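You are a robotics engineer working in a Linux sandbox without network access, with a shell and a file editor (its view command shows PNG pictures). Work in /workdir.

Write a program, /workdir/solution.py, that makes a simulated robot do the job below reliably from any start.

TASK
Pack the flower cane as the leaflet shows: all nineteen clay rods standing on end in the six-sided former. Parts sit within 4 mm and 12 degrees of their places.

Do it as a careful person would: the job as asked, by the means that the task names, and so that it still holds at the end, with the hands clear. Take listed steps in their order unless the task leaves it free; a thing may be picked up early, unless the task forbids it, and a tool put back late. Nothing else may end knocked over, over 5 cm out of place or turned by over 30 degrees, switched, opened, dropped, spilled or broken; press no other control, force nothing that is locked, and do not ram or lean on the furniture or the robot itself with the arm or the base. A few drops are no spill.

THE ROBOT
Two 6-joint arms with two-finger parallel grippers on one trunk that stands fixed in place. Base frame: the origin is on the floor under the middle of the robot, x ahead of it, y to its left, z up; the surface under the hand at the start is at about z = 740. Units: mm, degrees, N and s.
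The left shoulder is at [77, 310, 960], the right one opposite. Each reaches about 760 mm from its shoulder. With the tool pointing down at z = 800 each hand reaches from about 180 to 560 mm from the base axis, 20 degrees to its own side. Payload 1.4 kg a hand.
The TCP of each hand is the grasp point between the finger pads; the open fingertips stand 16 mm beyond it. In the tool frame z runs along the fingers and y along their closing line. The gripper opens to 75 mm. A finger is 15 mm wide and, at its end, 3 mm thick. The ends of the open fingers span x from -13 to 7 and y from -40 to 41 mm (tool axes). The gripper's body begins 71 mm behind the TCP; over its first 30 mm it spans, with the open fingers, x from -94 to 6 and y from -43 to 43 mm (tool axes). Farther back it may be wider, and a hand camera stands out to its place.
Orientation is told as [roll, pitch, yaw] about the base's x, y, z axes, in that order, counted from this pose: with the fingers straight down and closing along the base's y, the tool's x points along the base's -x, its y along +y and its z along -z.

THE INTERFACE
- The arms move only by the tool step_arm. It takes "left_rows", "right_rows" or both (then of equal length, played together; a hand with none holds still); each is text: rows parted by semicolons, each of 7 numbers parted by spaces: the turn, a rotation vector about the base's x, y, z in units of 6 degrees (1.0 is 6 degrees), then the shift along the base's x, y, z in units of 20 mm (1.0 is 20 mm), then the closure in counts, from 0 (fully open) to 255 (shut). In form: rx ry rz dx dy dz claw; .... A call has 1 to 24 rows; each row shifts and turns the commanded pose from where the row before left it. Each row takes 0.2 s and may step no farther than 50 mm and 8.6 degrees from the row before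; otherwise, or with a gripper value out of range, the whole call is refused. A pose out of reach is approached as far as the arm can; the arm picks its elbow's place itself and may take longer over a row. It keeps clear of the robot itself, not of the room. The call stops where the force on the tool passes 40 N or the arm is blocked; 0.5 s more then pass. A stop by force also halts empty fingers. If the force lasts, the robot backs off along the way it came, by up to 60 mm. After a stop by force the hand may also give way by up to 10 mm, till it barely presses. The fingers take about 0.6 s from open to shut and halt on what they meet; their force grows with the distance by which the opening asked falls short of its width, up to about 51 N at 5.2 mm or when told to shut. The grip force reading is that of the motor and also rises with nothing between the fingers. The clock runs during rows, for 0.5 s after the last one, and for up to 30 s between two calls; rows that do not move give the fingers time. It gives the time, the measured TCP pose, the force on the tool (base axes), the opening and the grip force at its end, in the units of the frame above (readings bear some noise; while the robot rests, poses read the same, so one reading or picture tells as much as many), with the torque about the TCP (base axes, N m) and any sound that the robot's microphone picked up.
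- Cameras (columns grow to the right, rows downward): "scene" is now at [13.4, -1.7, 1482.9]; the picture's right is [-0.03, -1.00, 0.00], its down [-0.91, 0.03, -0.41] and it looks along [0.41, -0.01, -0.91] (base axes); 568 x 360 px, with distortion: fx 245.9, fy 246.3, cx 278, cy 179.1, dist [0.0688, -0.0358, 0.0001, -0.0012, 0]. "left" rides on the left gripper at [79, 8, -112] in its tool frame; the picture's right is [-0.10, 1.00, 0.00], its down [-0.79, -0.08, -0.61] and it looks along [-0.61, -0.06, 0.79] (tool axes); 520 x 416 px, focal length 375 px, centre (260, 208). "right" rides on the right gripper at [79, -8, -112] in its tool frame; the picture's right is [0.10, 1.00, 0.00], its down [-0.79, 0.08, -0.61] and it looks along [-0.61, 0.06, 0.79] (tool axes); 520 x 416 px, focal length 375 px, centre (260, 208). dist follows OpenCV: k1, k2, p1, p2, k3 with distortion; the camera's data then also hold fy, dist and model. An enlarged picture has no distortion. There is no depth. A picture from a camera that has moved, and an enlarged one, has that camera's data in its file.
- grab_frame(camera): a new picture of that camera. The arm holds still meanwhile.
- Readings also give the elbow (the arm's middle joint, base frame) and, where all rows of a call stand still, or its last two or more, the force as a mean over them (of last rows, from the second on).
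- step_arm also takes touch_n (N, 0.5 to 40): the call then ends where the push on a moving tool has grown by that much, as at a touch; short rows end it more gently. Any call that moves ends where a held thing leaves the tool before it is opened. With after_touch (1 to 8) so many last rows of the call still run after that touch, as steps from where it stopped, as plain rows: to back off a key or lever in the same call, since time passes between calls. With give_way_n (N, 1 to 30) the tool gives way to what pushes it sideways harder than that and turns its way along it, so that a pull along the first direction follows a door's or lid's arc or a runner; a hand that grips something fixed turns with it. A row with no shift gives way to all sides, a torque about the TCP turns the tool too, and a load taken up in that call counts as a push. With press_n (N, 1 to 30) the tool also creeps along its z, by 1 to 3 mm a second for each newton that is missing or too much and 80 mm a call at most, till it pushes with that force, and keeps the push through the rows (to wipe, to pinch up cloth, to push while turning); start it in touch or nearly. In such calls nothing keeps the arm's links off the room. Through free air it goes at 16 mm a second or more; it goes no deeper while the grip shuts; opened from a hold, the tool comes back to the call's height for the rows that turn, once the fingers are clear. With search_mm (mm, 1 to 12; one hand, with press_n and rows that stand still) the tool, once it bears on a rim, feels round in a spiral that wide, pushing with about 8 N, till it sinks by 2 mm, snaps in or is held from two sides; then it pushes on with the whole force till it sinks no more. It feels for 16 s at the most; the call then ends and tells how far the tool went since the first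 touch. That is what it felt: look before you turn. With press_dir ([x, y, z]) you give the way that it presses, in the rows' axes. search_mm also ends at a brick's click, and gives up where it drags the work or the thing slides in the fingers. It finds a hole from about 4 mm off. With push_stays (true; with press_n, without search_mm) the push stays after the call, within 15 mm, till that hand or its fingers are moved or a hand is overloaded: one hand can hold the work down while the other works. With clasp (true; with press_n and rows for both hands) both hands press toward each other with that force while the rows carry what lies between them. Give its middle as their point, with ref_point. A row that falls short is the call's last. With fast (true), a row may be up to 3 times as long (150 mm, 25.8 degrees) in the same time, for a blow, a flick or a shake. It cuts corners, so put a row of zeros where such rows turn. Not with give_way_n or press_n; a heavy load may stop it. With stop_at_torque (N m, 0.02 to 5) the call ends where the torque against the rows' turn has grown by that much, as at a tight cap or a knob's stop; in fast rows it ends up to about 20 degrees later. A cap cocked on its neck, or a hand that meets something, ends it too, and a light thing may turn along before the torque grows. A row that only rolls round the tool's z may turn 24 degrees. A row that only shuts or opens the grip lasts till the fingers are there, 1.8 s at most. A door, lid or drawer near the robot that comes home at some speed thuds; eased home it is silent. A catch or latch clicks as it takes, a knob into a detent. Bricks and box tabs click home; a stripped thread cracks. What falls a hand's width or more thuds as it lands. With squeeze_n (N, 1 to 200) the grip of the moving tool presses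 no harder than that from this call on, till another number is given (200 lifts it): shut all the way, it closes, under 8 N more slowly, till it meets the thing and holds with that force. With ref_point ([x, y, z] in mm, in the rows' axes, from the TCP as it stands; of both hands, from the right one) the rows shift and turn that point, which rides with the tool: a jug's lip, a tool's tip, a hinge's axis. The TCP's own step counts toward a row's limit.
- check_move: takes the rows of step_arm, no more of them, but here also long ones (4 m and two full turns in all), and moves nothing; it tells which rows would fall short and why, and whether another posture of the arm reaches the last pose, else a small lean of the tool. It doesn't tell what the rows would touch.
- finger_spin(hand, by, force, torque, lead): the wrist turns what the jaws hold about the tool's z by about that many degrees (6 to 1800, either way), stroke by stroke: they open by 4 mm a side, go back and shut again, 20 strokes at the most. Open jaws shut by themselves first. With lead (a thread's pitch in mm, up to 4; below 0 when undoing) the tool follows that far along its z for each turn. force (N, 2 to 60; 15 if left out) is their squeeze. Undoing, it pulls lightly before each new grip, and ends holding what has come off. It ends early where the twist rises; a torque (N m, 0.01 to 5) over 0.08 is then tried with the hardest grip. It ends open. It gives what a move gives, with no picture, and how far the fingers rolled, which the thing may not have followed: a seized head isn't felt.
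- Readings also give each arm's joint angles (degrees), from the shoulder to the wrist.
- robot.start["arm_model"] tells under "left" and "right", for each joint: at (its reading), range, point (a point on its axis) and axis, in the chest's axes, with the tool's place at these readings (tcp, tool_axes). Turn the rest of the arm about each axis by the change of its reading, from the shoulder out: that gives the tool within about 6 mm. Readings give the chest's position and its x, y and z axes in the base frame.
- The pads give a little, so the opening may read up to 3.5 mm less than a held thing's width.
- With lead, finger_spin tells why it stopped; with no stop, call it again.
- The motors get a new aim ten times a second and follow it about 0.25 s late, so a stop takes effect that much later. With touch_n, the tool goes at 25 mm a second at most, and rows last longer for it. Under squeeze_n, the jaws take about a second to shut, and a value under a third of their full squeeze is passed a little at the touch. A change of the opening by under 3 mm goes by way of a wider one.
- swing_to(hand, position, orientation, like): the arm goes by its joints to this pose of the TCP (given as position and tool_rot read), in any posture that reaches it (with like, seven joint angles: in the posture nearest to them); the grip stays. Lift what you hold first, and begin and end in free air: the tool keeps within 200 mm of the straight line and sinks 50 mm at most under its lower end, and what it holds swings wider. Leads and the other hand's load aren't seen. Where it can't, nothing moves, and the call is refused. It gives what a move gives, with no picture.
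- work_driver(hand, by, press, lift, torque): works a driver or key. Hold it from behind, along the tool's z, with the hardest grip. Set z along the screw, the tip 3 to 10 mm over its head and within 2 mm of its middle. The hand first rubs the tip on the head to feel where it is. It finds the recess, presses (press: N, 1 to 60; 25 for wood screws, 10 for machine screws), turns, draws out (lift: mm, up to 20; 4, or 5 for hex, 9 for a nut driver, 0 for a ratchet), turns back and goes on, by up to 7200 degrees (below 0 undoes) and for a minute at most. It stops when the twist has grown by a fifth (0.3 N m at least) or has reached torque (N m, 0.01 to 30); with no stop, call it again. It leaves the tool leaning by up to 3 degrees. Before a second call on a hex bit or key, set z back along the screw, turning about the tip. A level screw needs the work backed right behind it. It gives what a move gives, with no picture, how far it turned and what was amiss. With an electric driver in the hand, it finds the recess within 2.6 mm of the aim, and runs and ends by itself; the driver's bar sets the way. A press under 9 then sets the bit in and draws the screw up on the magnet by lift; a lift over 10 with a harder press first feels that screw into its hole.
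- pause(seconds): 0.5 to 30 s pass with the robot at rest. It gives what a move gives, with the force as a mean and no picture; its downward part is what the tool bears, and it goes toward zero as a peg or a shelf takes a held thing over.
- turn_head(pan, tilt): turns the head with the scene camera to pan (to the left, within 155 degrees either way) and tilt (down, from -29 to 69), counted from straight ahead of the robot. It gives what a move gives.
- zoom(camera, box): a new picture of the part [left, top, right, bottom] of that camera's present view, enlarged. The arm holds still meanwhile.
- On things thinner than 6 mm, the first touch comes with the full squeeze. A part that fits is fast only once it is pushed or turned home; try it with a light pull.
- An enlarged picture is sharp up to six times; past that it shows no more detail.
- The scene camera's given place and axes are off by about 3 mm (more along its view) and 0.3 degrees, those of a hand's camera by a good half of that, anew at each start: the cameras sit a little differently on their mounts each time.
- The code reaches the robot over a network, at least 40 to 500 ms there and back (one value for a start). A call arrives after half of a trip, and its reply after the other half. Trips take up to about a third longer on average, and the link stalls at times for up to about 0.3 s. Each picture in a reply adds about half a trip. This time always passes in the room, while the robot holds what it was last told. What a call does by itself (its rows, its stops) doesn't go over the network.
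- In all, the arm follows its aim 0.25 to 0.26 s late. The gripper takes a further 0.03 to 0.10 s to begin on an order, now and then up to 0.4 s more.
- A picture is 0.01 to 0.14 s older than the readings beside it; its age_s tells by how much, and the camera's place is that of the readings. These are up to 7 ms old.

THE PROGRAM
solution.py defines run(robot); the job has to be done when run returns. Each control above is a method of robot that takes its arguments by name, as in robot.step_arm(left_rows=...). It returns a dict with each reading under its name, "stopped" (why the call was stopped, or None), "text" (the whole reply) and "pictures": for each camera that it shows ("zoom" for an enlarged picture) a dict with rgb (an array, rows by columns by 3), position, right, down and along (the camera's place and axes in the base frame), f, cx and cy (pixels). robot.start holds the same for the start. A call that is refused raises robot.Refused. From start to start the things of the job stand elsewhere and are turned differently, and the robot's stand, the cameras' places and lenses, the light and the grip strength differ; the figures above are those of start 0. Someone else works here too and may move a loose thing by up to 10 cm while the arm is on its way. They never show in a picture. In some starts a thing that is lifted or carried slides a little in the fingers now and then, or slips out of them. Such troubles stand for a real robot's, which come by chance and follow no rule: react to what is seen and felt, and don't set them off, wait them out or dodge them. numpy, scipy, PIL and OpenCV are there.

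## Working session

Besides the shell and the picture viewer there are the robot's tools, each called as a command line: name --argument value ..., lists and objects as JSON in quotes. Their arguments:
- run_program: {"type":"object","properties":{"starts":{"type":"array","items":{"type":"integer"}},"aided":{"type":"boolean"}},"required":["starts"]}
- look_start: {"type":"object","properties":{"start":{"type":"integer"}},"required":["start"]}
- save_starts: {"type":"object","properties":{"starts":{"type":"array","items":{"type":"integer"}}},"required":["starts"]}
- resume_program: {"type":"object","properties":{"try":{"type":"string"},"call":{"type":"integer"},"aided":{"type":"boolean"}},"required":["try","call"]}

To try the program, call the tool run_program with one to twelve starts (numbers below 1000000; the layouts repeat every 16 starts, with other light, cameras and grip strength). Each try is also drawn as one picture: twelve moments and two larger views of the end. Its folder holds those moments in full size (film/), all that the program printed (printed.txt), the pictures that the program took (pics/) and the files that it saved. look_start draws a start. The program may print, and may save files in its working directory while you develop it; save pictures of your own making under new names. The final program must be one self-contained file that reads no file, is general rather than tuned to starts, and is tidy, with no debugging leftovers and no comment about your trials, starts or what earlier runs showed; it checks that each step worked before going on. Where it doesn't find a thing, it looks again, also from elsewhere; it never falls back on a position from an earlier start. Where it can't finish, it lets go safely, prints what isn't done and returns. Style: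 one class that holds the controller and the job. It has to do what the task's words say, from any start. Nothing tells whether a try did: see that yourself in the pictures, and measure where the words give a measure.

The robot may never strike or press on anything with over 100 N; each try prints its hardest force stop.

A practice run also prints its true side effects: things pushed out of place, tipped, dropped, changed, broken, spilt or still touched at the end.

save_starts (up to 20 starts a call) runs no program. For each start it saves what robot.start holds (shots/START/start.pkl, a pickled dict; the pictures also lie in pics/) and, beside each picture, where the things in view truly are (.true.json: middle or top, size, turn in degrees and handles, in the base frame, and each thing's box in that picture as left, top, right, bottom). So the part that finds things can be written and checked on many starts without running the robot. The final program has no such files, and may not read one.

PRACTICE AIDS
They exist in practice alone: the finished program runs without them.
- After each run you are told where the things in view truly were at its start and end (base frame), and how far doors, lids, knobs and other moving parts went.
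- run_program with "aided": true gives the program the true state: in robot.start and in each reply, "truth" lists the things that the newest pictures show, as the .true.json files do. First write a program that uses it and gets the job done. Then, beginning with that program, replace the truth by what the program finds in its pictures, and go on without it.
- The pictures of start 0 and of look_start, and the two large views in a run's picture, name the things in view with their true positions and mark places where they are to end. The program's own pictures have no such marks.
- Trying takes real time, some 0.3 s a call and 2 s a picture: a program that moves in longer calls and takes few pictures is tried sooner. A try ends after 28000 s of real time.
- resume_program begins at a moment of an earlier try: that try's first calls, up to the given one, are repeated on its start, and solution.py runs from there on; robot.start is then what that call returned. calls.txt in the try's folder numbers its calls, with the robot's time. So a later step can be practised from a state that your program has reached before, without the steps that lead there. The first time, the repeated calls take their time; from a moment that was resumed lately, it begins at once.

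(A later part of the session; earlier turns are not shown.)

resume_program --try "024_start209" --call 472 --aided true

```text
start 209: the program crashed; ended at 1127 s after 0 calls; force stops 0; side effects: none; picture: runs/025_start209/film.png
truly, at the start (base frame, mm): petal rod middle [480.0, 104.0, 763.0], turned -91.0 degrees; petal rod middle [472.0, 161.0, 763.0], turned -94.0 degrees; petal rod middle [465.0, 217.0, 763.0], turned -93.0 degrees; petal rod middle [587.0, 123.0, 763.0], turned -170.0 degrees; petal rod middle [547.0, 171.0, 763.0], turned -90.0 degrees; petal rod middle [539.0, 227.0, 763.0], turned -86.0 degrees; leaf rod middle [457.0, 276.0, 763.0], turned -94.0 degrees; leaf rod middle [531.0, 285.0, 763.0], turned -85.0 degrees; leaf rod middle [449.0, 334.0, 763.0], turned -94.0 degrees; leaf rod middle [399.0, -361.0, 763.0], turned -73.0 degrees; leaf rod middle [473.0, -352.0, 763.0], turned -85.0 degrees; leaf rod middle [382.0, -468.0, 746.0], turned -172.0 degrees; filler rod middle [361.0, -193.0, 763.0], turned -19.0 degrees; filler rod middle [385.0, -246.0, 763.0], turned -78.0 degrees; filler rod middle [413.0, -305.0, 763.0], turned -86.0 degrees; filler rod middle [485.0, -181.0, 763.0], turned -122.0 degrees
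truly, at the end (base frame, mm): petal rod middle [480.0, 104.0, 763.0], turned -91.0 degrees; petal rod middle [472.0, 161.0, 763.0], turned -94.0 degrees; petal rod middle [465.0, 217.0, 763.0], turned -93.0 degrees; petal rod middle [587.0, 123.0, 763.0], turned -170.0 degrees; petal rod middle [547.0, 171.0, 763.0], turned -90.0 degrees; petal rod middle [539.0, 227.0, 763.0], turned -86.0 degrees; leaf rod middle [457.0, 276.0, 763.0], turned -94.0 degrees; leaf rod middle [531.0, 285.0, 763.0], turned -85.0 degrees; leaf rod middle [449.0, 334.0, 763.0], turned -94.0 degrees; leaf rod middle [399.0, -361.0, 763.0], turned -73.0 degrees; leaf rod middle [484.0, -40.0, 759.0], turned 45.0 degrees; leaf rod middle [382.0, -468.0, 746.0], turned -172.0 degrees; filler rod middle [433.0, -69.0, 765.0], turned -150.0 degrees; filler rod middle [498.0, -70.0, 765.0], turned -30.0 degrees; filler rod middle [466.0, -12.0, 765.0], turned 91.0 degrees; filler rod middle [497.0, -28.0, 765.0], turned 30.0 degrees
Traceback (most recent call last):
  File "solution.py", line 2120, in run
    RNG = np.random.default_rng(int(robot.start['pictures']['scene']['rgb'].sum()) + SALT)
                                    ~~~~~~~~~~~~~~~~~~~~~~~^^^^^^^^^
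KeyError: 'scene'
```

```bash
cd /workdir && ls && wc -l src/*.py && cat build.py && cat src/z_dev.py
```

```text
build.py
dev
pics
runs
shots
solution.py
src
src_015
src_020
src_022
src_023
src_024
src_mid
start0
tmp
   315 src/a_geo.py
   451 src/b_vis.py
   195 src/c_kin.py
  1103 src/d_job.py
    63 src/z_dev.py
  2127 total
import sys,re,os
src=''.join(open('src/%s.py'%n).read() for n in('a_geo','b_vis','c_kin','d_job'))
if sys.argv[1]=='final':
    out=''.join(l for l in src.splitlines(True) if not l.rstrip().endswith('#D'))
else:
    out=src+open('src/z_dev.py').read()+'\nLIMIT=%s\nINJECT=%s\nSALT=%s\n'%(sys.argv[1],os.environ.get('INJECT',0),os.environ.get('SALT',0))
open(sys.argv[2] if len(sys.argv)>2 else 'solution.py','w').write(out);compile(out,'s','exec')


import pickle, time, traceback, os
np.set_printoptions(precision=2, suppress=True, linewidth=220)


class Recorder:
    def __init__(s, robot):
        s._r = robot; s.start = robot.start; s.Refused = robot.Refused; s.calls = []
    def __getattr__(s, name):
        def call(**k):
            r = getattr(s._r, name)(**k)
            s.calls.append((name, k, {a: ({c: {x: y for x, y in p.items() if x != 'rgb'} for c, p in b.items()} if a == 'pictures' else b) for a, b in r.items()}))
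            return r
        return call


class Dev(CanePacker):
    moves = []; time = 0; drawn = 0; mended = 0
    def log(s, *a):
        print('%d %.0f' % (len(s.robot.calls), s.time), *[round(float(x), 2) if isinstance(x, float) else x for x in a], flush=True, file=LOG)
        if str(a[0]).startswith(('final', 'MEND', 'INJ')): print(len(s.robot.calls), *a[:6], flush=True)
    def draw(s, view, thing, T, others=()):
        Tc = invert(view.pose) @ T
        m = visible_marks(view, thing, Tc, [p @ view.pose for p in others])
        im = np.uint8(255 * (view.image / 255) ** .8)
        if len(m):
            sp, ac = projected(view, m, Tc); o, t = find_edges(view, m, sp, ac, 2)
            for p, a, b in zip(sp, o, t): cv2.circle(im, np.int32(p + .5), 1, (0, 255, 0) if abs(a) < .9 and b > 0 else (255, 0, 0), -1)
        os.makedirs('dbg', exist_ok=True); s.drawn += 1
        cv2.imwrite('dbg_%04d_%d.jpg' % (len(s.robot.calls), s.drawn), im[..., ::-1])
    def open_slots(s):
        if sum(x.rod is not None for x in s.slots) >= LIMIT: return []
        return super().open_slots()
    def cross(s, arm, goal, gap=None):
        s.inject = arm.held is not None and RNG.random() < INJECT
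        return super().cross(arm, goal, gap)
    def move(s, arm, waypoints, **k):
        if getattr(s, 'inject', False):
            s.inject = False
            path = s.route(arm, waypoints, 20); n = int(len(path) * RNG.uniform(.03, .6)) or 1
            super().move(arm, path[:n][::-1][::4][::-1], **k)
            s.log('INJECT drop', arm.held.kind, (hand_pose(arm) @ arm.held.pose)[:3, 3])
            s.jaws(arm, arm.gap + 12); s.jaws(arm, 0)
            raise RuntimeError('injected slip')
        return super().move(arm, waypoints, **k)
    def snapshot(s):
        s.snaps.append((len(s.robot.calls), pickle.dumps({k: v for k, v in s.__dict__.items() if k not in ('robot', 'snaps')})))
    def look(s, *a, **k):
        s.snapshot(); return super().look(*a, **k)


def run(robot):
    global RNG, LOG
    LOG = open('log.txt', 'w')
    RNG = np.random.default_rng(int(robot.start['pictures']['scene']['rgb'].sum()) + SALT)
    t0 = time.time(); rec = Recorder(robot); job = Dev(rec); job.snaps = []
    try:
        job.run()
    except BaseException:
        traceback.print_exc(file=__import__('sys').stdout)
    pickle.dump((robot.start, rec.calls, job.moves, job.snaps), open('log.pkl', 'wb'))
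    print('wall %.0f cpu %.0f' % (time.time() - t0, time.process_time()))
```

```bash
cd /workdir && sed -n 1,520p src/d_job.py
```

```text
# ---------------------------------------------------------------- the job

SQUEEZE = 6.
EMPTY_GAP = 5.
JAW_PLAY, TIGHT_PLAY = 15., 9.
STAGING_COST = 4.5
SETBACKS = 30

# For each kind: how far beyond its place a rod is pushed outward, and by how much it may fall short of that
# or be off to the side when it is let go.
SEATING = {"filler": (.6, 1.1, .65), "leaf": (1., 1.6, .9), "petal": (2., 2., 1.1), "centre": (0., 1.5, 1.5)}

# A packed rod is mended if it is farther inward, outward, aside or up than this, or more tilted or turned.
# Until the cane is whole, the rods have to leave room for those that follow.
FAULTS = {"filler": (1.5, 4, 5, 3, 7, 5), "leaf": (1.5, 4, 3.3, 3, 7, 6), "petal": (1, 4, 3, 3, 7, 7)}
LAST_FAULTS = (3.5, 3.5, 3.5, 3, 9, 11)

# How far outward of its place the fingers centre to pinch a rod, and their gap then: a petal is pinched
# together with the filler behind it.
PINCHES = {"filler": (.6, 14.4), "leaf": (1., 26.9), "petal": (8.7, 33.7)}


def raised(T, by):
    return shift(z=by) @ T


def make_aim(hand, frame, *bounds):
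    """A pose for the hand, with bounds along and about the axes of a frame that rides with it."""
    return Record(hand=hand, frame=frame, bounds=np.array(bounds, float))


def make_rod(kind, T):
    """A rod at this pose. It is sure once a hand's camera has measured it there."""
    return Record(kind=kind, pose=right_way_up(T), sure=False)


class CanePacker:
    """Controls both arms and packs the cane. A step that goes wrong raises RuntimeError."""

    def __init__(self, robot):
        self.robot = robot
        self.arms = [self.make_arm("left", 1), self.make_arm("right", -1)]
        self.former = None
        self.cards, self.clutter, self.spots, self.loose, self.misses = [], np.zeros((0, 3)), [], [], []
        self.setbacks = 0
        self.slots = [Record(kind=kind, place=place, rod=None, mends=0) for kind, place in slot_poses()]

    def make_arm(self, side, sign):
        start = self.robot.start
        arm = Record(side=side, sign=sign, shoulder=np.array([60., 300 * sign, 960]), claw=0, held=None, failures=[],
                     errors=USUAL_ERRORS.copy(), spread=np.diag(ERROR_SPREAD ** 2), lag=USUAL_LAG.copy(),
                     wound=np.zeros(6), gains=np.ones(3), parked=False, calibrated=False)
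        self.read(arm, start)
        arm.command = arm.reading.copy()
        tips = forward(arm, arm.reading)[0] @ shift(*TCP_TO_TIPS)
        arm.camera = invert(tips) @ make_view(start["pictures"][side], arm.gains).pose
        return arm

    # ------------------------------------------------------------ moving

    @staticmethod
    def read(arm, reply):
        """Takes the joint angles from a reply, sharpened with its reading of the TCP."""
        j, s = reply[arm.side + "_joint angles"], -arm.sign
        joints = np.array([s * j[0], j[1], j[3] - 90, j[4] - 90, s * (90 - j[5]), -s * j[6]])
        rotation = Rotation.from_euler("xyz", reply[arm.side + "_tool_rot"], degrees=True).as_matrix()
        told, reckoned = pose(rotation @ FINGERS_DOWN, reply[arm.side + "_position"]), forward(arm, joints)[0]
        weights = np.array([.5, .5, .5, 1, 1, 1])
        J = difference(forward(arm, joints + .01 * np.eye(6))[0], reckoned).T / .01 * weights[:, None]
        arm.reading = joints + np.linalg.solve(J.T @ J + np.eye(6), J.T @ (weights * difference(told, reckoned)))
        arm.gap = reply[arm.side + "_finger_gap"]

    def follow(self, arm, reply, commands):
        """Notes where the arm has got to. A link that wasn't driven stays, while its motor moves in the gear's play."""
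        before, lead = arm.reading, commands - link_angles(arm)
        low, high = .8 * arm.lag[::-1] * loading(arm, before)
        self.read(arm, reply)
        arm.command = commands[-1]
        arm.wound = np.where(((lead > low) & (lead < high)).all(0),
                             np.clip(arm.wound + (arm.reading - before) / USUAL_ERRORS[WINDUP], -1, 1),
                             np.tanh((arm.command - arm.reading) / GEAR_PLAY))
        self.forget(arm, difference(forward(arm, arm.reading)[0], forward(arm, before)[0]))
        self.time = reply["time"]  #D

    def resync(self, arm):
        """Sets the commanded pose outright to where the arm rests, since rows only add to it and their sum drifts."""
        command = link_angles(arm) + arm.lag.mean(0)
        T = forward(arm, command)[0]
        angles = Rotation.from_matrix(T[:3, :3] @ FINGERS_DOWN).as_euler("xyz", degrees=True)
        try:
            reply = self.robot.swing_to(hand=arm.side, position=T[:3, 3].tolist(), orientation=angles.tolist())
            self.follow(arm, reply, command[None])
        except self.robot.Refused as refusal:
            print(f"The {arm.side} arm keeps its command: {refusal}")

    def send(self, arm, commands, **options):
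        """Plays joint commands as rows of step_arm."""
        path = [arm.command]
        for command in commands:
            step = difference(forward(arm, command)[0], forward(arm, path[-1])[0])
            count = 1 + int(max(np.linalg.norm(step[:3]) / 44, np.linalg.norm(step[3:]) / 7.8))
            path += list(np.linspace(path[-1], command, count + 1)[1:])
        for first in range(0, len(path) - 1, 24):
            batch = np.array(path[first:first + 25])
            tools = forward(arm, batch)[0]
            steps = difference(tools[1:], tools[:-1])
            rows = ";".join(" ".join(f"{v:.5f}" for v in (*step[3:] / 6, *step[:3] / 20)) + f" {arm.claw}" for step in steps)
            reply = self.robot.step_arm(**{arm.side + "_rows": rows}, **options)
            self.follow(arm, reply, batch[1:])
            arm.parked = False
            if reply["stopped"] or np.abs(arm.command - arm.reading).max() > 6:
                self.log("STOP", reply["stopped"], arm.command - arm.reading, reply[arm.side + "_force"], reply["text"][-300:])  #D
                arm.command = arm.reading.copy()
                self.resync(arm)
                raise RuntimeError(f"the {arm.side} arm stopped: {reply['stopped'] or 'it fell short'}")

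    @staticmethod
    def forget(arm, step):
        """What was learnt about one posture fades as the hand leaves it."""
        keep = np.ones(len(arm.errors))
        keep[NEARBY] = math.exp(-.01 - np.linalg.norm(step[:3]) / 300 - np.linalg.norm(step[3:]) / 50)
        arm.errors = arm.errors * keep
        arm.spread = arm.spread * np.outer(keep, keep) + np.diag((1 - keep ** 2) * ERROR_SPREAD ** 2)

    @staticmethod
    def route(arm, waypoints, stride):
        """Link angles, one set a row, from where the arm is through the waypoints."""
        path = [link_angles(arm)]
        for goal in waypoints:
            tools = forward(arm, np.linspace(path[-1], goal, 9))[0]
            steps = difference(tools[1:], tools[:-1])
            size = max(np.linalg.norm(steps[:, :3], axis=1).max() / stride, np.linalg.norm(steps[:, 3:], axis=1).max() / 6.5)
            path += list(np.linspace(path[-1], goal, math.ceil(8 * size) + 2)[1:])

    def move(self, arm, waypoints, stride=34., free=True):
        """Goes through link angles. Each joint is commanded ahead of its goal by its lag, which is learnt
        anew where the arm is free of contact. At the end the lead is eased, so that nothing creeps on."""
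        path = self.route(arm, waypoints, stride)
        path = np.vstack([path[:-1], path[-2] + np.outer((.45, .8, 1), path[-1] - path[-2])])
        load = loading(arm, path[-1])
        lag = arm.lag * load
        way, run, leads = np.zeros(6), np.zeros(6), []
        for step in np.diff(path, axis=0):
            run = np.where(step * run < -1e-6, step, run + step)
            way = np.where(np.abs(step) > 1e-3, np.sign(step), way)
            leads.append(np.select([way > 0, way < 0], lag, lag.mean(0)))
        last = path[-1] + leads[-1]
        eased = last - np.r_[0, np.full(5, .6)] * (leads[-1] - lag.mean(0))
        commands = np.vstack([path[0] + .85 * leads[0], path[1:] + leads, last, last, last, eased])
        self.send(arm, np.clip(commands, JOINT_LIMITS[0] + .3, JOINT_LIMITS[1] - .3))
        self.moves.append((arm.side, run, way, lag, last - link_angles(arm), path[-1] - link_angles(arm), free, path[-1], stride))  #D
        if free:
            arm.lag += .15 * (path[-1] - link_angles(arm)) / load * [run > LEAST_STEP, run < -LEAST_STEP]
            arm.lag = USUAL_LAG * np.clip(arm.lag / USUAL_LAG, .1, 2.4)

    def reach(self, arm, *goals, **options):
        """Moves the hand through these poses."""
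        goals = np.array(goals)
        if inverse(arm, tool_pose(arm, goals))[1].min() < 5:
            raise RuntimeError(f"the {arm.side} arm can't reach there")
        self.move(arm, links_for(arm, goals), **options)

    @staticmethod
    def miss(arm, aim):
        """How far the hand is from an aim, as shares of its bounds."""
        here = hand_pose(arm) @ invert(aim.hand) @ aim.frame
        return both(aim.frame[:3, :3]).T @ difference(aim.frame, here) / aim.bounds

    def glide(self, arm, aim, free=True):
        """A short, exact move by the joints that work in the arm's plane, by the others, or by all. Joints stick
        on short steps, so the hand first rocks a little about the aim's frame to give them a run-up."""
        links, exact = link_angles(arm), links_for(arm, aim.hand)
        frames = hand_pose(arm, exact + np.vstack([np.zeros(6), .01 * np.eye(6)])) @ invert(aim.hand) @ aim.frame
        rates, scale = difference(frames[1:], frames[0]).T / .01, both(aim.frame[:3, :3]).T / aim.bounds[:, None]
        error = scale @ (difference(aim.frame, frames[0]) + rates @ (exact - links))
        plane, choices = both(spin(2, links[0])), []
        for group in (IN_PLANE, 1 - IN_PLANE, np.ones(6)):
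            step = np.linalg.lstsq(scale @ rates * group, error, rcond=None)[0]
            scatter = scale @ plane * np.array([.75, .55, .9, .15, .15, .15]) * group[[1, 0, 1, 0, 1, 0]]
            choices.append((((error - scale @ rates @ step) ** 2).sum() + (scatter ** 2).sum(), group, step))
        _, group, step = min(choices, key=lambda c: c[0])
        rocks = np.array(list(itertools.product((0, -1.4, 1.4), (0, -.5, .5, -1, 1), (0, -1.2, 1.2))))
        backs = np.linalg.solve(rates, plane[:, 3:] @ rocks.T).T * group
        short = np.maximum(1.4 - np.abs(step - backs) / LEAST_STEP, 0) * group
        back = backs[(short @ [1, 1, 1.5, 1, 1, .3] + .15 * np.linalg.norm(rocks, axis=1)).argmin()]
        self.move(arm, [links + back] * 2 * int(back.any()) + [links + step], stride=6, free=free)
        self.log("    glide", step, back, "miss", self.miss(arm, aim) * aim.bounds)  #D

    def settle(self, arm, aim, tries, free=True):
        """Corrects the hand's pose until it is within the aim's bounds."""
        for _ in range(tries):
            if np.abs(self.miss(arm, aim)).max() > 1:
                self.glide(arm, aim, free)

    def jaws(self, arm, gap):
        """Opens the fingers to this gap, or shuts them gently at 0, with the arm at ease."""
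        self.send(arm, [link_angles(arm) + (arm.lag * loading(arm, arm.reading)).mean(0)])
        arm.claw = int(np.clip(round(255 * (1 - gap / 75)), 0, 255))
        self.send(arm, np.tile(arm.command, (3, 1)), squeeze_n=SQUEEZE)

    def obstacles(self, without=None):
        """Points on everything that stands on the table."""
        points = [self.clutter] + [carry(rod.pose, RODS[rod.kind].skin)
                                   for rod in self.rods() if rod is not without]
        if self.former is not None:
            points.append(carry(self.former, FORMER.skin))
        return np.vstack(points)

    def travel(self, arm, goal, gap=None):
        """Takes the hand, with what it holds, to a pose by the lowest way that is clear."""
        for other in self.arms:
            if other is not arm:
                self.park(other)
        self.cross(arm, goal, gap)

    def cross(self, arm, goal, gap=None):
        if gap is not None:
            arm.claw = int(np.clip(round(255 * (1 - gap / 75)), 0, 255))
        solids, points = hand_solids(arm, max(arm.gap, gap or 0)), self.obstacles()
        if arm.held:
            solids.append((carry(arm.held.pose, RODS[arm.held.kind].corners), 0))
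        ends, end, found = np.array([hand_pose(arm), goal]), links_for(arm, goal), []
        inward = unit((arm.shoulder - ends[:, :3, 3]) * [1, 1, 0])
        at_ends = clearance(solids, ends, points, TILE_Z)
        for rise, pull in ((0, 0), (20, 0), (40, 10), (70, 30), (40, 70), (110, 70), (90, 140), (160, 160)):
            vias = pose(None, rise * UP + pull * inward) @ ends
            usable = np.isfinite(strain(arm, vias)) & (rise > 0)
            waypoints = [*links_for(arm, vias)[usable], end]
            poses = hand_pose(arm, self.route(arm, waypoints, 20))
            need = np.minimum(at_ends[:, None] - 2 + .3 * apart(ends[:, None], poses), 16).min(0)
            found.append(((clearance(solids, poses, points, TILE_Z) - need).min(), waypoints))
            if found[-1][0] >= 0:
                break
        self.log("  travel", len(found), round(max(f[0] for f in found), 1), at_ends)  #D
        self.move(arm, max(found, key=lambda f: f[0])[1])

    def park(self, arm):
        if not arm.parked:
            self.cross(arm, level_pose(40 * arm.sign, 0, (170, 520 * arm.sign, 985)))
            arm.parked = True

    def withdraw(self):
        for arm in self.arms:
            self.park(arm)

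    # ------------------------------------------------------------ seeing

    def rods(self):
        return self.loose + [slot.rod for slot in self.packed()]

    def packed(self):
        return [slot for slot in self.slots if slot.rod]

    def stock(self, kind):
        return [rod for rod in self.loose if rod.kind == kind]

    def in_former(self, rod):
        return apart(rod.pose, self.former) < WALL_OUTER + 10

    def empty_slot(self, kind):
        return next(slot for slot in self.slots if slot.kind == kind and not slot.rod)

    def missing(self, kind):
        """How many rods of a kind are known neither in the former nor on the table."""
        return sum(slot.kind == kind and not slot.rod for slot in self.slots) - len(self.stock(kind))

    def look(self, arm, around=None):
        """A picture from the hand, enlarged round these points of the base frame if any are given."""
        camera = hand_pose(arm) @ arm.camera
        if around is None:
            picture = self.robot.grab_frame(camera=arm.side)["pictures"][arm.side]
        else:
            wide = make_view(self.robot.start["pictures"][arm.side], arm.gains)
            spots = np.clip(pixels(wide, carry(invert(camera), around)), 0, wide.size)
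            half = wide.size * np.clip((np.ptp(spots, axis=0) / wide.size).max(), .28, .95) / 2
            middle = np.clip((spots.min(0) + spots.max(0)) / 2, half, wide.size - half)
            frame = np.r_[middle - half, middle + half].astype(int).tolist()
< truncated 65 characters >["pictures"]["zoom"]
        view = make_view(picture, arm.gains)
        view.pose, view.picture = camera, picture
        for corners in finger_corners(arm.gap) + BODY[:1]:
            block(view, carry(invert(arm.camera), corners))
        return view

    @staticmethod
    def learn(arm, view, seen, truth, information):
        """Updates the arm's errors from a thing that was seen at one pose and truly is at another."""
        relative, before = invert(hand_pose(arm)) @ seen, arm.errors
        noise = np.linalg.inv(information) + np.linalg.inv(firmness(.12, .06))
        for _ in range(3):
            seen = hand_pose(arm) @ relative
            J = sensitivity(arm, seen)
            K = arm.spread @ J.T @ np.linalg.inv(J @ arm.spread @ J.T + noise)
            arm.errors = before + K @ (difference(truth, seen) + J @ (arm.errors - before))
        arm.spread = arm.spread - K @ J @ arm.spread
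        view.pose = hand_pose(arm) @ arm.camera
        return hand_pose(arm) @ relative

    def survey(self):
        """Finds the former, the leaflets and the loose rods with the head's camera, turned a little otherwise
        after each setback."""
        self.withdraw()
        pan, tilt = ((0, 57), (6, 55), (-6, 59), (-5, 54), (5, 60))[self.setbacks % 5]
        self.robot.turn_head(pan=pan, tilt=tilt)
        picture = self.robot.grab_frame(camera="scene")["pictures"]["scene"]
        gains = colour_gains(picture)
        whole, parts = make_view(picture, gains), []
        for x, y in itertools.product((570, 320), (0, 390, -390)):
            half = whole.size / 6
            middle = np.clip(shows(whole, (x, y, TILE_Z + HALF)), half, whole.size - half)
            frame = np.r_[middle - half, middle + half].astype(int).tolist()
            parts.append(make_view(self.robot.zoom(camera="scene", box=frame)["pictures"]["zoom"], gains))
        if self.former is None:
            contrast, T = spot_former(whole)
            view = min(parts, key=lambda part: np.abs(shows(part, T[:3, 3]) / part.size - .5).max())
            fit = track(view, FORMER, T, firmness([8, 8, .05], [.05, .05, 5]), (6, 4, 3, 2))
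            if contrast < .35 or fit.support < .3:
                raise RuntimeError("the former isn't in view")
            self.former = pose(spin(2, heading(fit.pose)), (*fit.pose[:2, 3], FLOOR_Z))
        self.cards = max(spot_leaflets(whole), self.cards, key=len)
        self.clutter = clutter_points(whole, self.cards)
        self.spots = level_spots(whole, self.former)
        self.loose = []
        cane = carry(self.former, prism(regular(56, 6), 10, 2 * HALF))
        for kind in KINDS:
            found = [(fit - .25 * sum(miss.kind == kind and apart(miss.pose, T) < 15 for miss in self.misses), T)
                     for view in parts if self.missing(kind) > 0
                     for fit, T in spot_rods(view, kind, paint(self.printed(view), shows(view, cane)))]
            for fit, T in sorted(found, key=lambda f: -f[0]):
                if fit > .3 and self.missing(kind) > 0 and all(apart(T, rod.pose) > 14 for rod in self.stock(kind)):
                    self.loose.append(make_rod(kind, T))
        self.log("survey", self.former[:2, 3], heading(self.former), len(self.loose), len(self.spots), [(r.kind, r.pose[:3, 3]) for r in self.loose if not stands(r.pose)])  #D

    def printed(self, view):
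        """Where the leaflets show in a picture: their clay colours are only print."""
        mask = np.zeros_like(view.covered)
        for card in self.cards:
            corners = np.vstack([.93 * card[:2] + .07 * card[2:], card[2:]])
            points = carry(invert(view.pose), np.linspace(corners[[0, 0, 1, 2]], corners[[1, 2, 3, 3]], 30).reshape(-1, 3))
            if (points[:, 2] > 60).any():
                paint(mask, pixels(view, points[points[:, 2] > 60]))
        return mask

    def face(self, arm, target, yaw):
        """Turns the hand's camera on a point, from the side that the yaw gives. Tells whether there was room."""
        bearing = math.degrees(math.atan2(*(target - arm.shoulder)[1::-1]))
        tilts, ranges = (a.ravel() for a in np.meshgrid(np.arange(-10, 46, 5), np.arange(240, 540, 15)))
        poses = level_pose(bearing + yaw, tilts, target)
        poses[:, :3, 3] -= poses[:, :3, :3] @ arm.camera[:3, 3] + (poses[:, :3, :3] @ [-.4, 0, .92]) * ranges[:, None]
        cost = strain(arm, poses) + ranges / 40 + ((tilts - 15) / 20) ** 2
        cost[clearance(hand_solids(arm, 75), poses, self.obstacles(), TILE_Z) < 25] = np.inf
        if np.isfinite(cost.min()):
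            self.travel(arm, poses[cost.argmin()], 75)
        return np.isfinite(cost.min())

    def calibrate(self, arm):
        """Learns where the fingertips are in the hand's picture, and the arm's errors from views of the former."""
        self.travel(arm, level_pose(-25 * arm.sign, 0, (290, 170 * arm.sign, 880)), 75)
        arm.gains = colour_gains(self.look(arm).picture)
        for step in range(4):
            view = self.look(arm)
            view.blockers, fingers, hand = [], fingers_shape(arm.gap), hand_pose(arm)
            fit = track(view, fingers, hand, firmness(4, .15), (9, 6, 4, 3, 2, 2))
            self.log("fingers", fit.support, (invert(hand) @ fit.pose)[:3, 3])  #D
            self.draw(view, fingers, fit.pose)  #D
            if fit.support > .7 - .03 * self.setbacks:
                arm.camera = invert(pose(hand[:3, :3], fit.pose[:3, 3])) @ view.pose
                break
            self.cross(arm, level_pose(-25 * arm.sign, 0, (250 + 40 * step, 40 * step * arm.sign, 880)))
        else:
            raise RuntimeError(f"the {arm.side} fingertips can't be made out")
        seen = 0
        for yaw in (0, 55, -55, 25, -25):
            if seen < 3 and self.face(arm, self.former[:3, 3], yaw):
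                seen += self.sight_former(arm, self.look(arm))
        if not seen:
            raise RuntimeError(f"the {arm.side} hand doesn't find the former")
        arm.calibrated = True
        self.log("calibrated", arm.side, arm.errors)  #D

    def sight_former(self, arm, view):
        """Fixes the hand's pose from the former and the rods in it. Tells whether they were made out."""
        packed = [slot.rod for slot in self.packed() if slot.rod.sure]
        thing = joined([(FORMER, np.eye(4))] + [(RODS[rod.kind], invert(self.former) @ rod.pose) for rod in packed])
        others = [planes @ invert(rod.pose) for rod in self.rods() for planes in RODS[rod.kind].solids
                  if apart(rod.pose, self.former) < 170 and all(rod is not other for other in packed)]
        spread = doubt(arm, self.former)
        prior = np.linalg.inv(6 * spread + np.linalg.inv(firmness(1, .3)))
        scale = view.focal[0] / np.linalg.norm(view.pose[:3, 3] - self.former[:3, 3])
        reach = 3 * scale * math.sqrt(np.trace(spread[:3, :3]))
        fits = []
        for attempt in range(3):
            if attempt == 0 and reach > 8:
                continue
            start = lock_on(view, thing, self.former, round(min(reach + 10, 60) * attempt)) if attempt else self.former
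            fits.append(track(view, thing, start, prior, (7, 5, 3, 2, 2), others, self.former))
            if fits[-1].support > .6:
                break
        fit = max(fits, key=lambda f: f.support)
        self.log("  former", len(fits), round(reach), round(fit.support, 2), fit.count, difference(fit.pose, self.former))  #D
        self.draw(view, thing, fit.pose, others)  #D
        if fit.support < .4 or fit.count < 35:
            return False
        self.learn(arm, view, fit.pose, self.former, fit.information + prior)
        return True

    def solids_near(self, T, without=None):
        solids = [planes @ invert(self.former) for planes in FORMER.solids] if apart(T, self.former) < 130 else []
        return solids + [planes @ invert(rod.pose) for rod in self.rods()
                         if rod is not without and apart(rod.pose, T) < 90 for planes in RODS[rod.kind].solids]

    def sight_rod(self, arm, rod):
        """Measures a loose rod with the hand's camera."""
        view, T, others = self.look(arm), rod.pose, self.solids_near(rod.pose, rod)
        reach = min(7 + 2.5 * math.sqrt(np.trace(doubt(arm, T)[:2, :2])), 26)
        guesses = [T] if rod.sure else rest_poses(rod.kind, *T[:2, 3], heights(rod.kind, T)[0], not stands(T))
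        fits = fit_resting(view, rod.kind, guesses, reach, others)[:1]
        self.log("  fits", rod.kind, [(round(float(f.support), 2), round(heading(f.pose)) if stands(f.pose) else "ly") for f in fits])  #D
        if not fits or fits[0].support < .65:
            fit = fit_askew(view, self.unknown_clay(view, rod.kind, rod), rod.kind, [T[:3, 3]], reach, others)
            self.log("  askew", round(fit.support, 2), fit.count, round(tilt_of(fit.pose)), fit.pose[:3, 3])  #D
            if fit.support > max([.5] + [level.support + .15 for level in fits]) and apart(fit.pose, T) < reach + 10:
                fits = [fit]
        if not fits or not convincing(fits[0]):
            self.misses.append(rod)
            raise RuntimeError(f"the {rod.kind} rod isn't where it was")
        self.draw(view, RODS[rod.kind], fits[0].pose, others)  #D
        rod.pose = right_way_up(pale_inward(view, rod.kind, fits[0].pose, T))
        self.log("  rod", round(reach), difference(rod.pose, T))  #D
        if not rod.sure:
            rod.pose = self.learn(arm, view, rod.pose, pose(rod.pose[:3, :3], T[:3, 3]), firmness([3, 3, 3], 50))
        rod.sure = True

    def unknown_clay(self, view, kind, without=None):
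        """The clay of one kind in a picture, less that of the known rods and of the leaflets."""
        known = self.printed(view)
        for rod in self.stock(kind) + [slot.rod for slot in self.packed() if slot.kind == kind and slot.rod.sure]:
            corners = carry(invert(view.pose) @ rod.pose, RODS[kind].corners * (1.05 if rod.sure else 1.35))
            if rod is not without and corners[:, 2].min() > 40:
                paint(known, pixels(view, corners))
        evidence = clay_patch(view, kind)
        return np.where(known, np.minimum(evidence, 0), evidence)

    def sight_held(self, arm, firm):
        """Measures how the rod sits in the fingers. Tells whether it was made out."""
        rod, hand = arm.held, hand_pose(arm)
        body, T = RODS[rod.kind], hand @ rod.pose
        view, others = self.look(arm, carry(T, 1.35 * body.corners)), self.solids_near(T)
        axes = both(hand[:3, :3])
        prior = axes @ firmness([4, 1, 4], [1.5, 8, 2.5 if firm else 6]) @ axes.T
        fits = [] if firm else [track(view, body, T, prior, (12, 8, 5, 3, 2), others)]
        for swings, twists in (((0,), (0,)), (range(-40, 41, 8), range(-30, 31, 15)), (range(-40, 41, 16), range(0, 360, 15))):
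            if any(fit.support > .7 for fit in fits):
                break
            guesses = [hand @ pose(spin(1, a)) @ rod.pose @ pose(spin(2, b)) for a in swings for b in twists]
            for _, _, guess in match_outlines(view, clay_patch(view, rod.kind), rod.kind, guesses, 9)[:4]:
                fits.append(track(view, body, guess, prior, (12, 8, 5, 3, 2), others, pose(guess[:3, :3], T[:3, 3])))
        fit = max(fits, key=lambda f: f.support)
        self.log("  held", len(fits), round(fit.support, 2), fit.count, difference(invert(hand) @ fit.pose, rod.pose), "gap", arm.gap)  #D
        self.draw(view, body, fit.pose, others)  #D
        if fit.support > .45:
            rod.pose = invert(hand) @ pale_inward(view, rod.kind, fit.pose, T)
            if rod.kind == "petal" and np.abs(hand @ rod.pose - fit.pose).max() > .1: self.log("MEND twist of held petal")  #D
        return fit.support > .45

    def check_held(self, arm, view):
        """Measures the held rod anew if a picture doesn't show it where it sat."""
        rod = arm.held
        if arm.gap < EMPTY_GAP:
            raise RuntimeError(f"the {rod.kind} rod has slipped out")
        T = hand_pose(arm) @ rod.pose
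        fit = track(view, RODS[rod.kind], T, firmness(1.5, 2), (5, 3, 2), self.solids_near(T))
        step = np.linalg.norm(np.subtract(*(shows(view, carry(P, RODS[rod.kind].corners)) for P in (fit.pose, T))), axis=1).max()
        self.log("  still held", round(fit.support, 2), fit.count, round(step, 1), difference(fit.pose, T))  #D
        if fit.support < .45 or step > 2.5:
            self.sight_held(arm, False)

    def sight_all(self, arm):
        """Fixes the poses of the hand over the former, and of the rod if it holds one."""
        view = self.look(arm)
        if arm.held:
            self.check_held(arm, view)
            block(view, carry(invert(arm.camera) @ arm.held.pose, RODS[arm.held.kind].corners))
        if not self.sight_former(arm, view):
            raise RuntimeError("the former can't be made out")

    def inspect(self, arm, slots):
        """Measures the rods in these slots from where the hand is. Gives the slots whose rods weren't made out."""
        view = self.look(arm, carry(self.former, prism(regular(50, 6), 15, 2 * HALF)))
        if not self.sight_former(arm, view):
            return slots
        unseen = []
        for slot in sorted(slots, key=lambda slot: slot.rod.sure):
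            rod, place = slot.rod, self.former @ slot.place
            fit = fit_packed(view, slot.kind, rod.pose, place, self.solids_near(rod.pose, rod))
            was = rod.pose  #D
            if not rod.sure: self.draw(view, RODS[slot.kind], fit.pose, self.solids_near(rod.pose, rod))  #D
            if convincing(fit):
                T = fit.pose if tilt_of(fit.pose) > 7 else pose(spin(2, heading(fit.pose)), fit.pose[:3, 3])
                rod.pose = T if heights(slot.kind, T)[0] > FLOOR_Z + 3 else grounded(view, slot.kind, T, FLOOR_Z)
            else:
                unseen.append(slot)
            if not rod.sure or np.abs(difference(rod.pose, was)[:2]).max() > .8 or (fit.visible >= 40 and fit.support < .5): self.log("  placed" if not rod.sure else "   other", slot.kind, round(heading(slot.place)), round(fit.support, 2), fit.count, difference(invert(place) @ rod.pose, np.eye(4)), "dz %.1f" % (fit.pose[2, 3] - rod.pose[2, 3]))  #D
            rod.sure = convincing(fit) or (rod.sure and fit.visible < 40)
        return unseen

    def viewpoints(self):
        """Arms and yaws from which the former can be looked at, the arm that is out first."""
        arms = sorted(self.arms, key=lambda arm: (arm.parked, -arm.sign * self.former[1, 3]))
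        yaws = np.roll((0, 60, -60, 30, -30), -self.setbacks)
        return [(arm, yaw) for arm in arms for yaw in yaws[:2]]

    def review(self, slots):
        """Looks at the rods in these slots from several sides, until each has been made out."""
        for arm, yaw in self.viewpoints():
            if slots and self.face(arm, self.former[:3, 3] + 20 * UP, yaw):
                slots = self.inspect(arm, slots)
```

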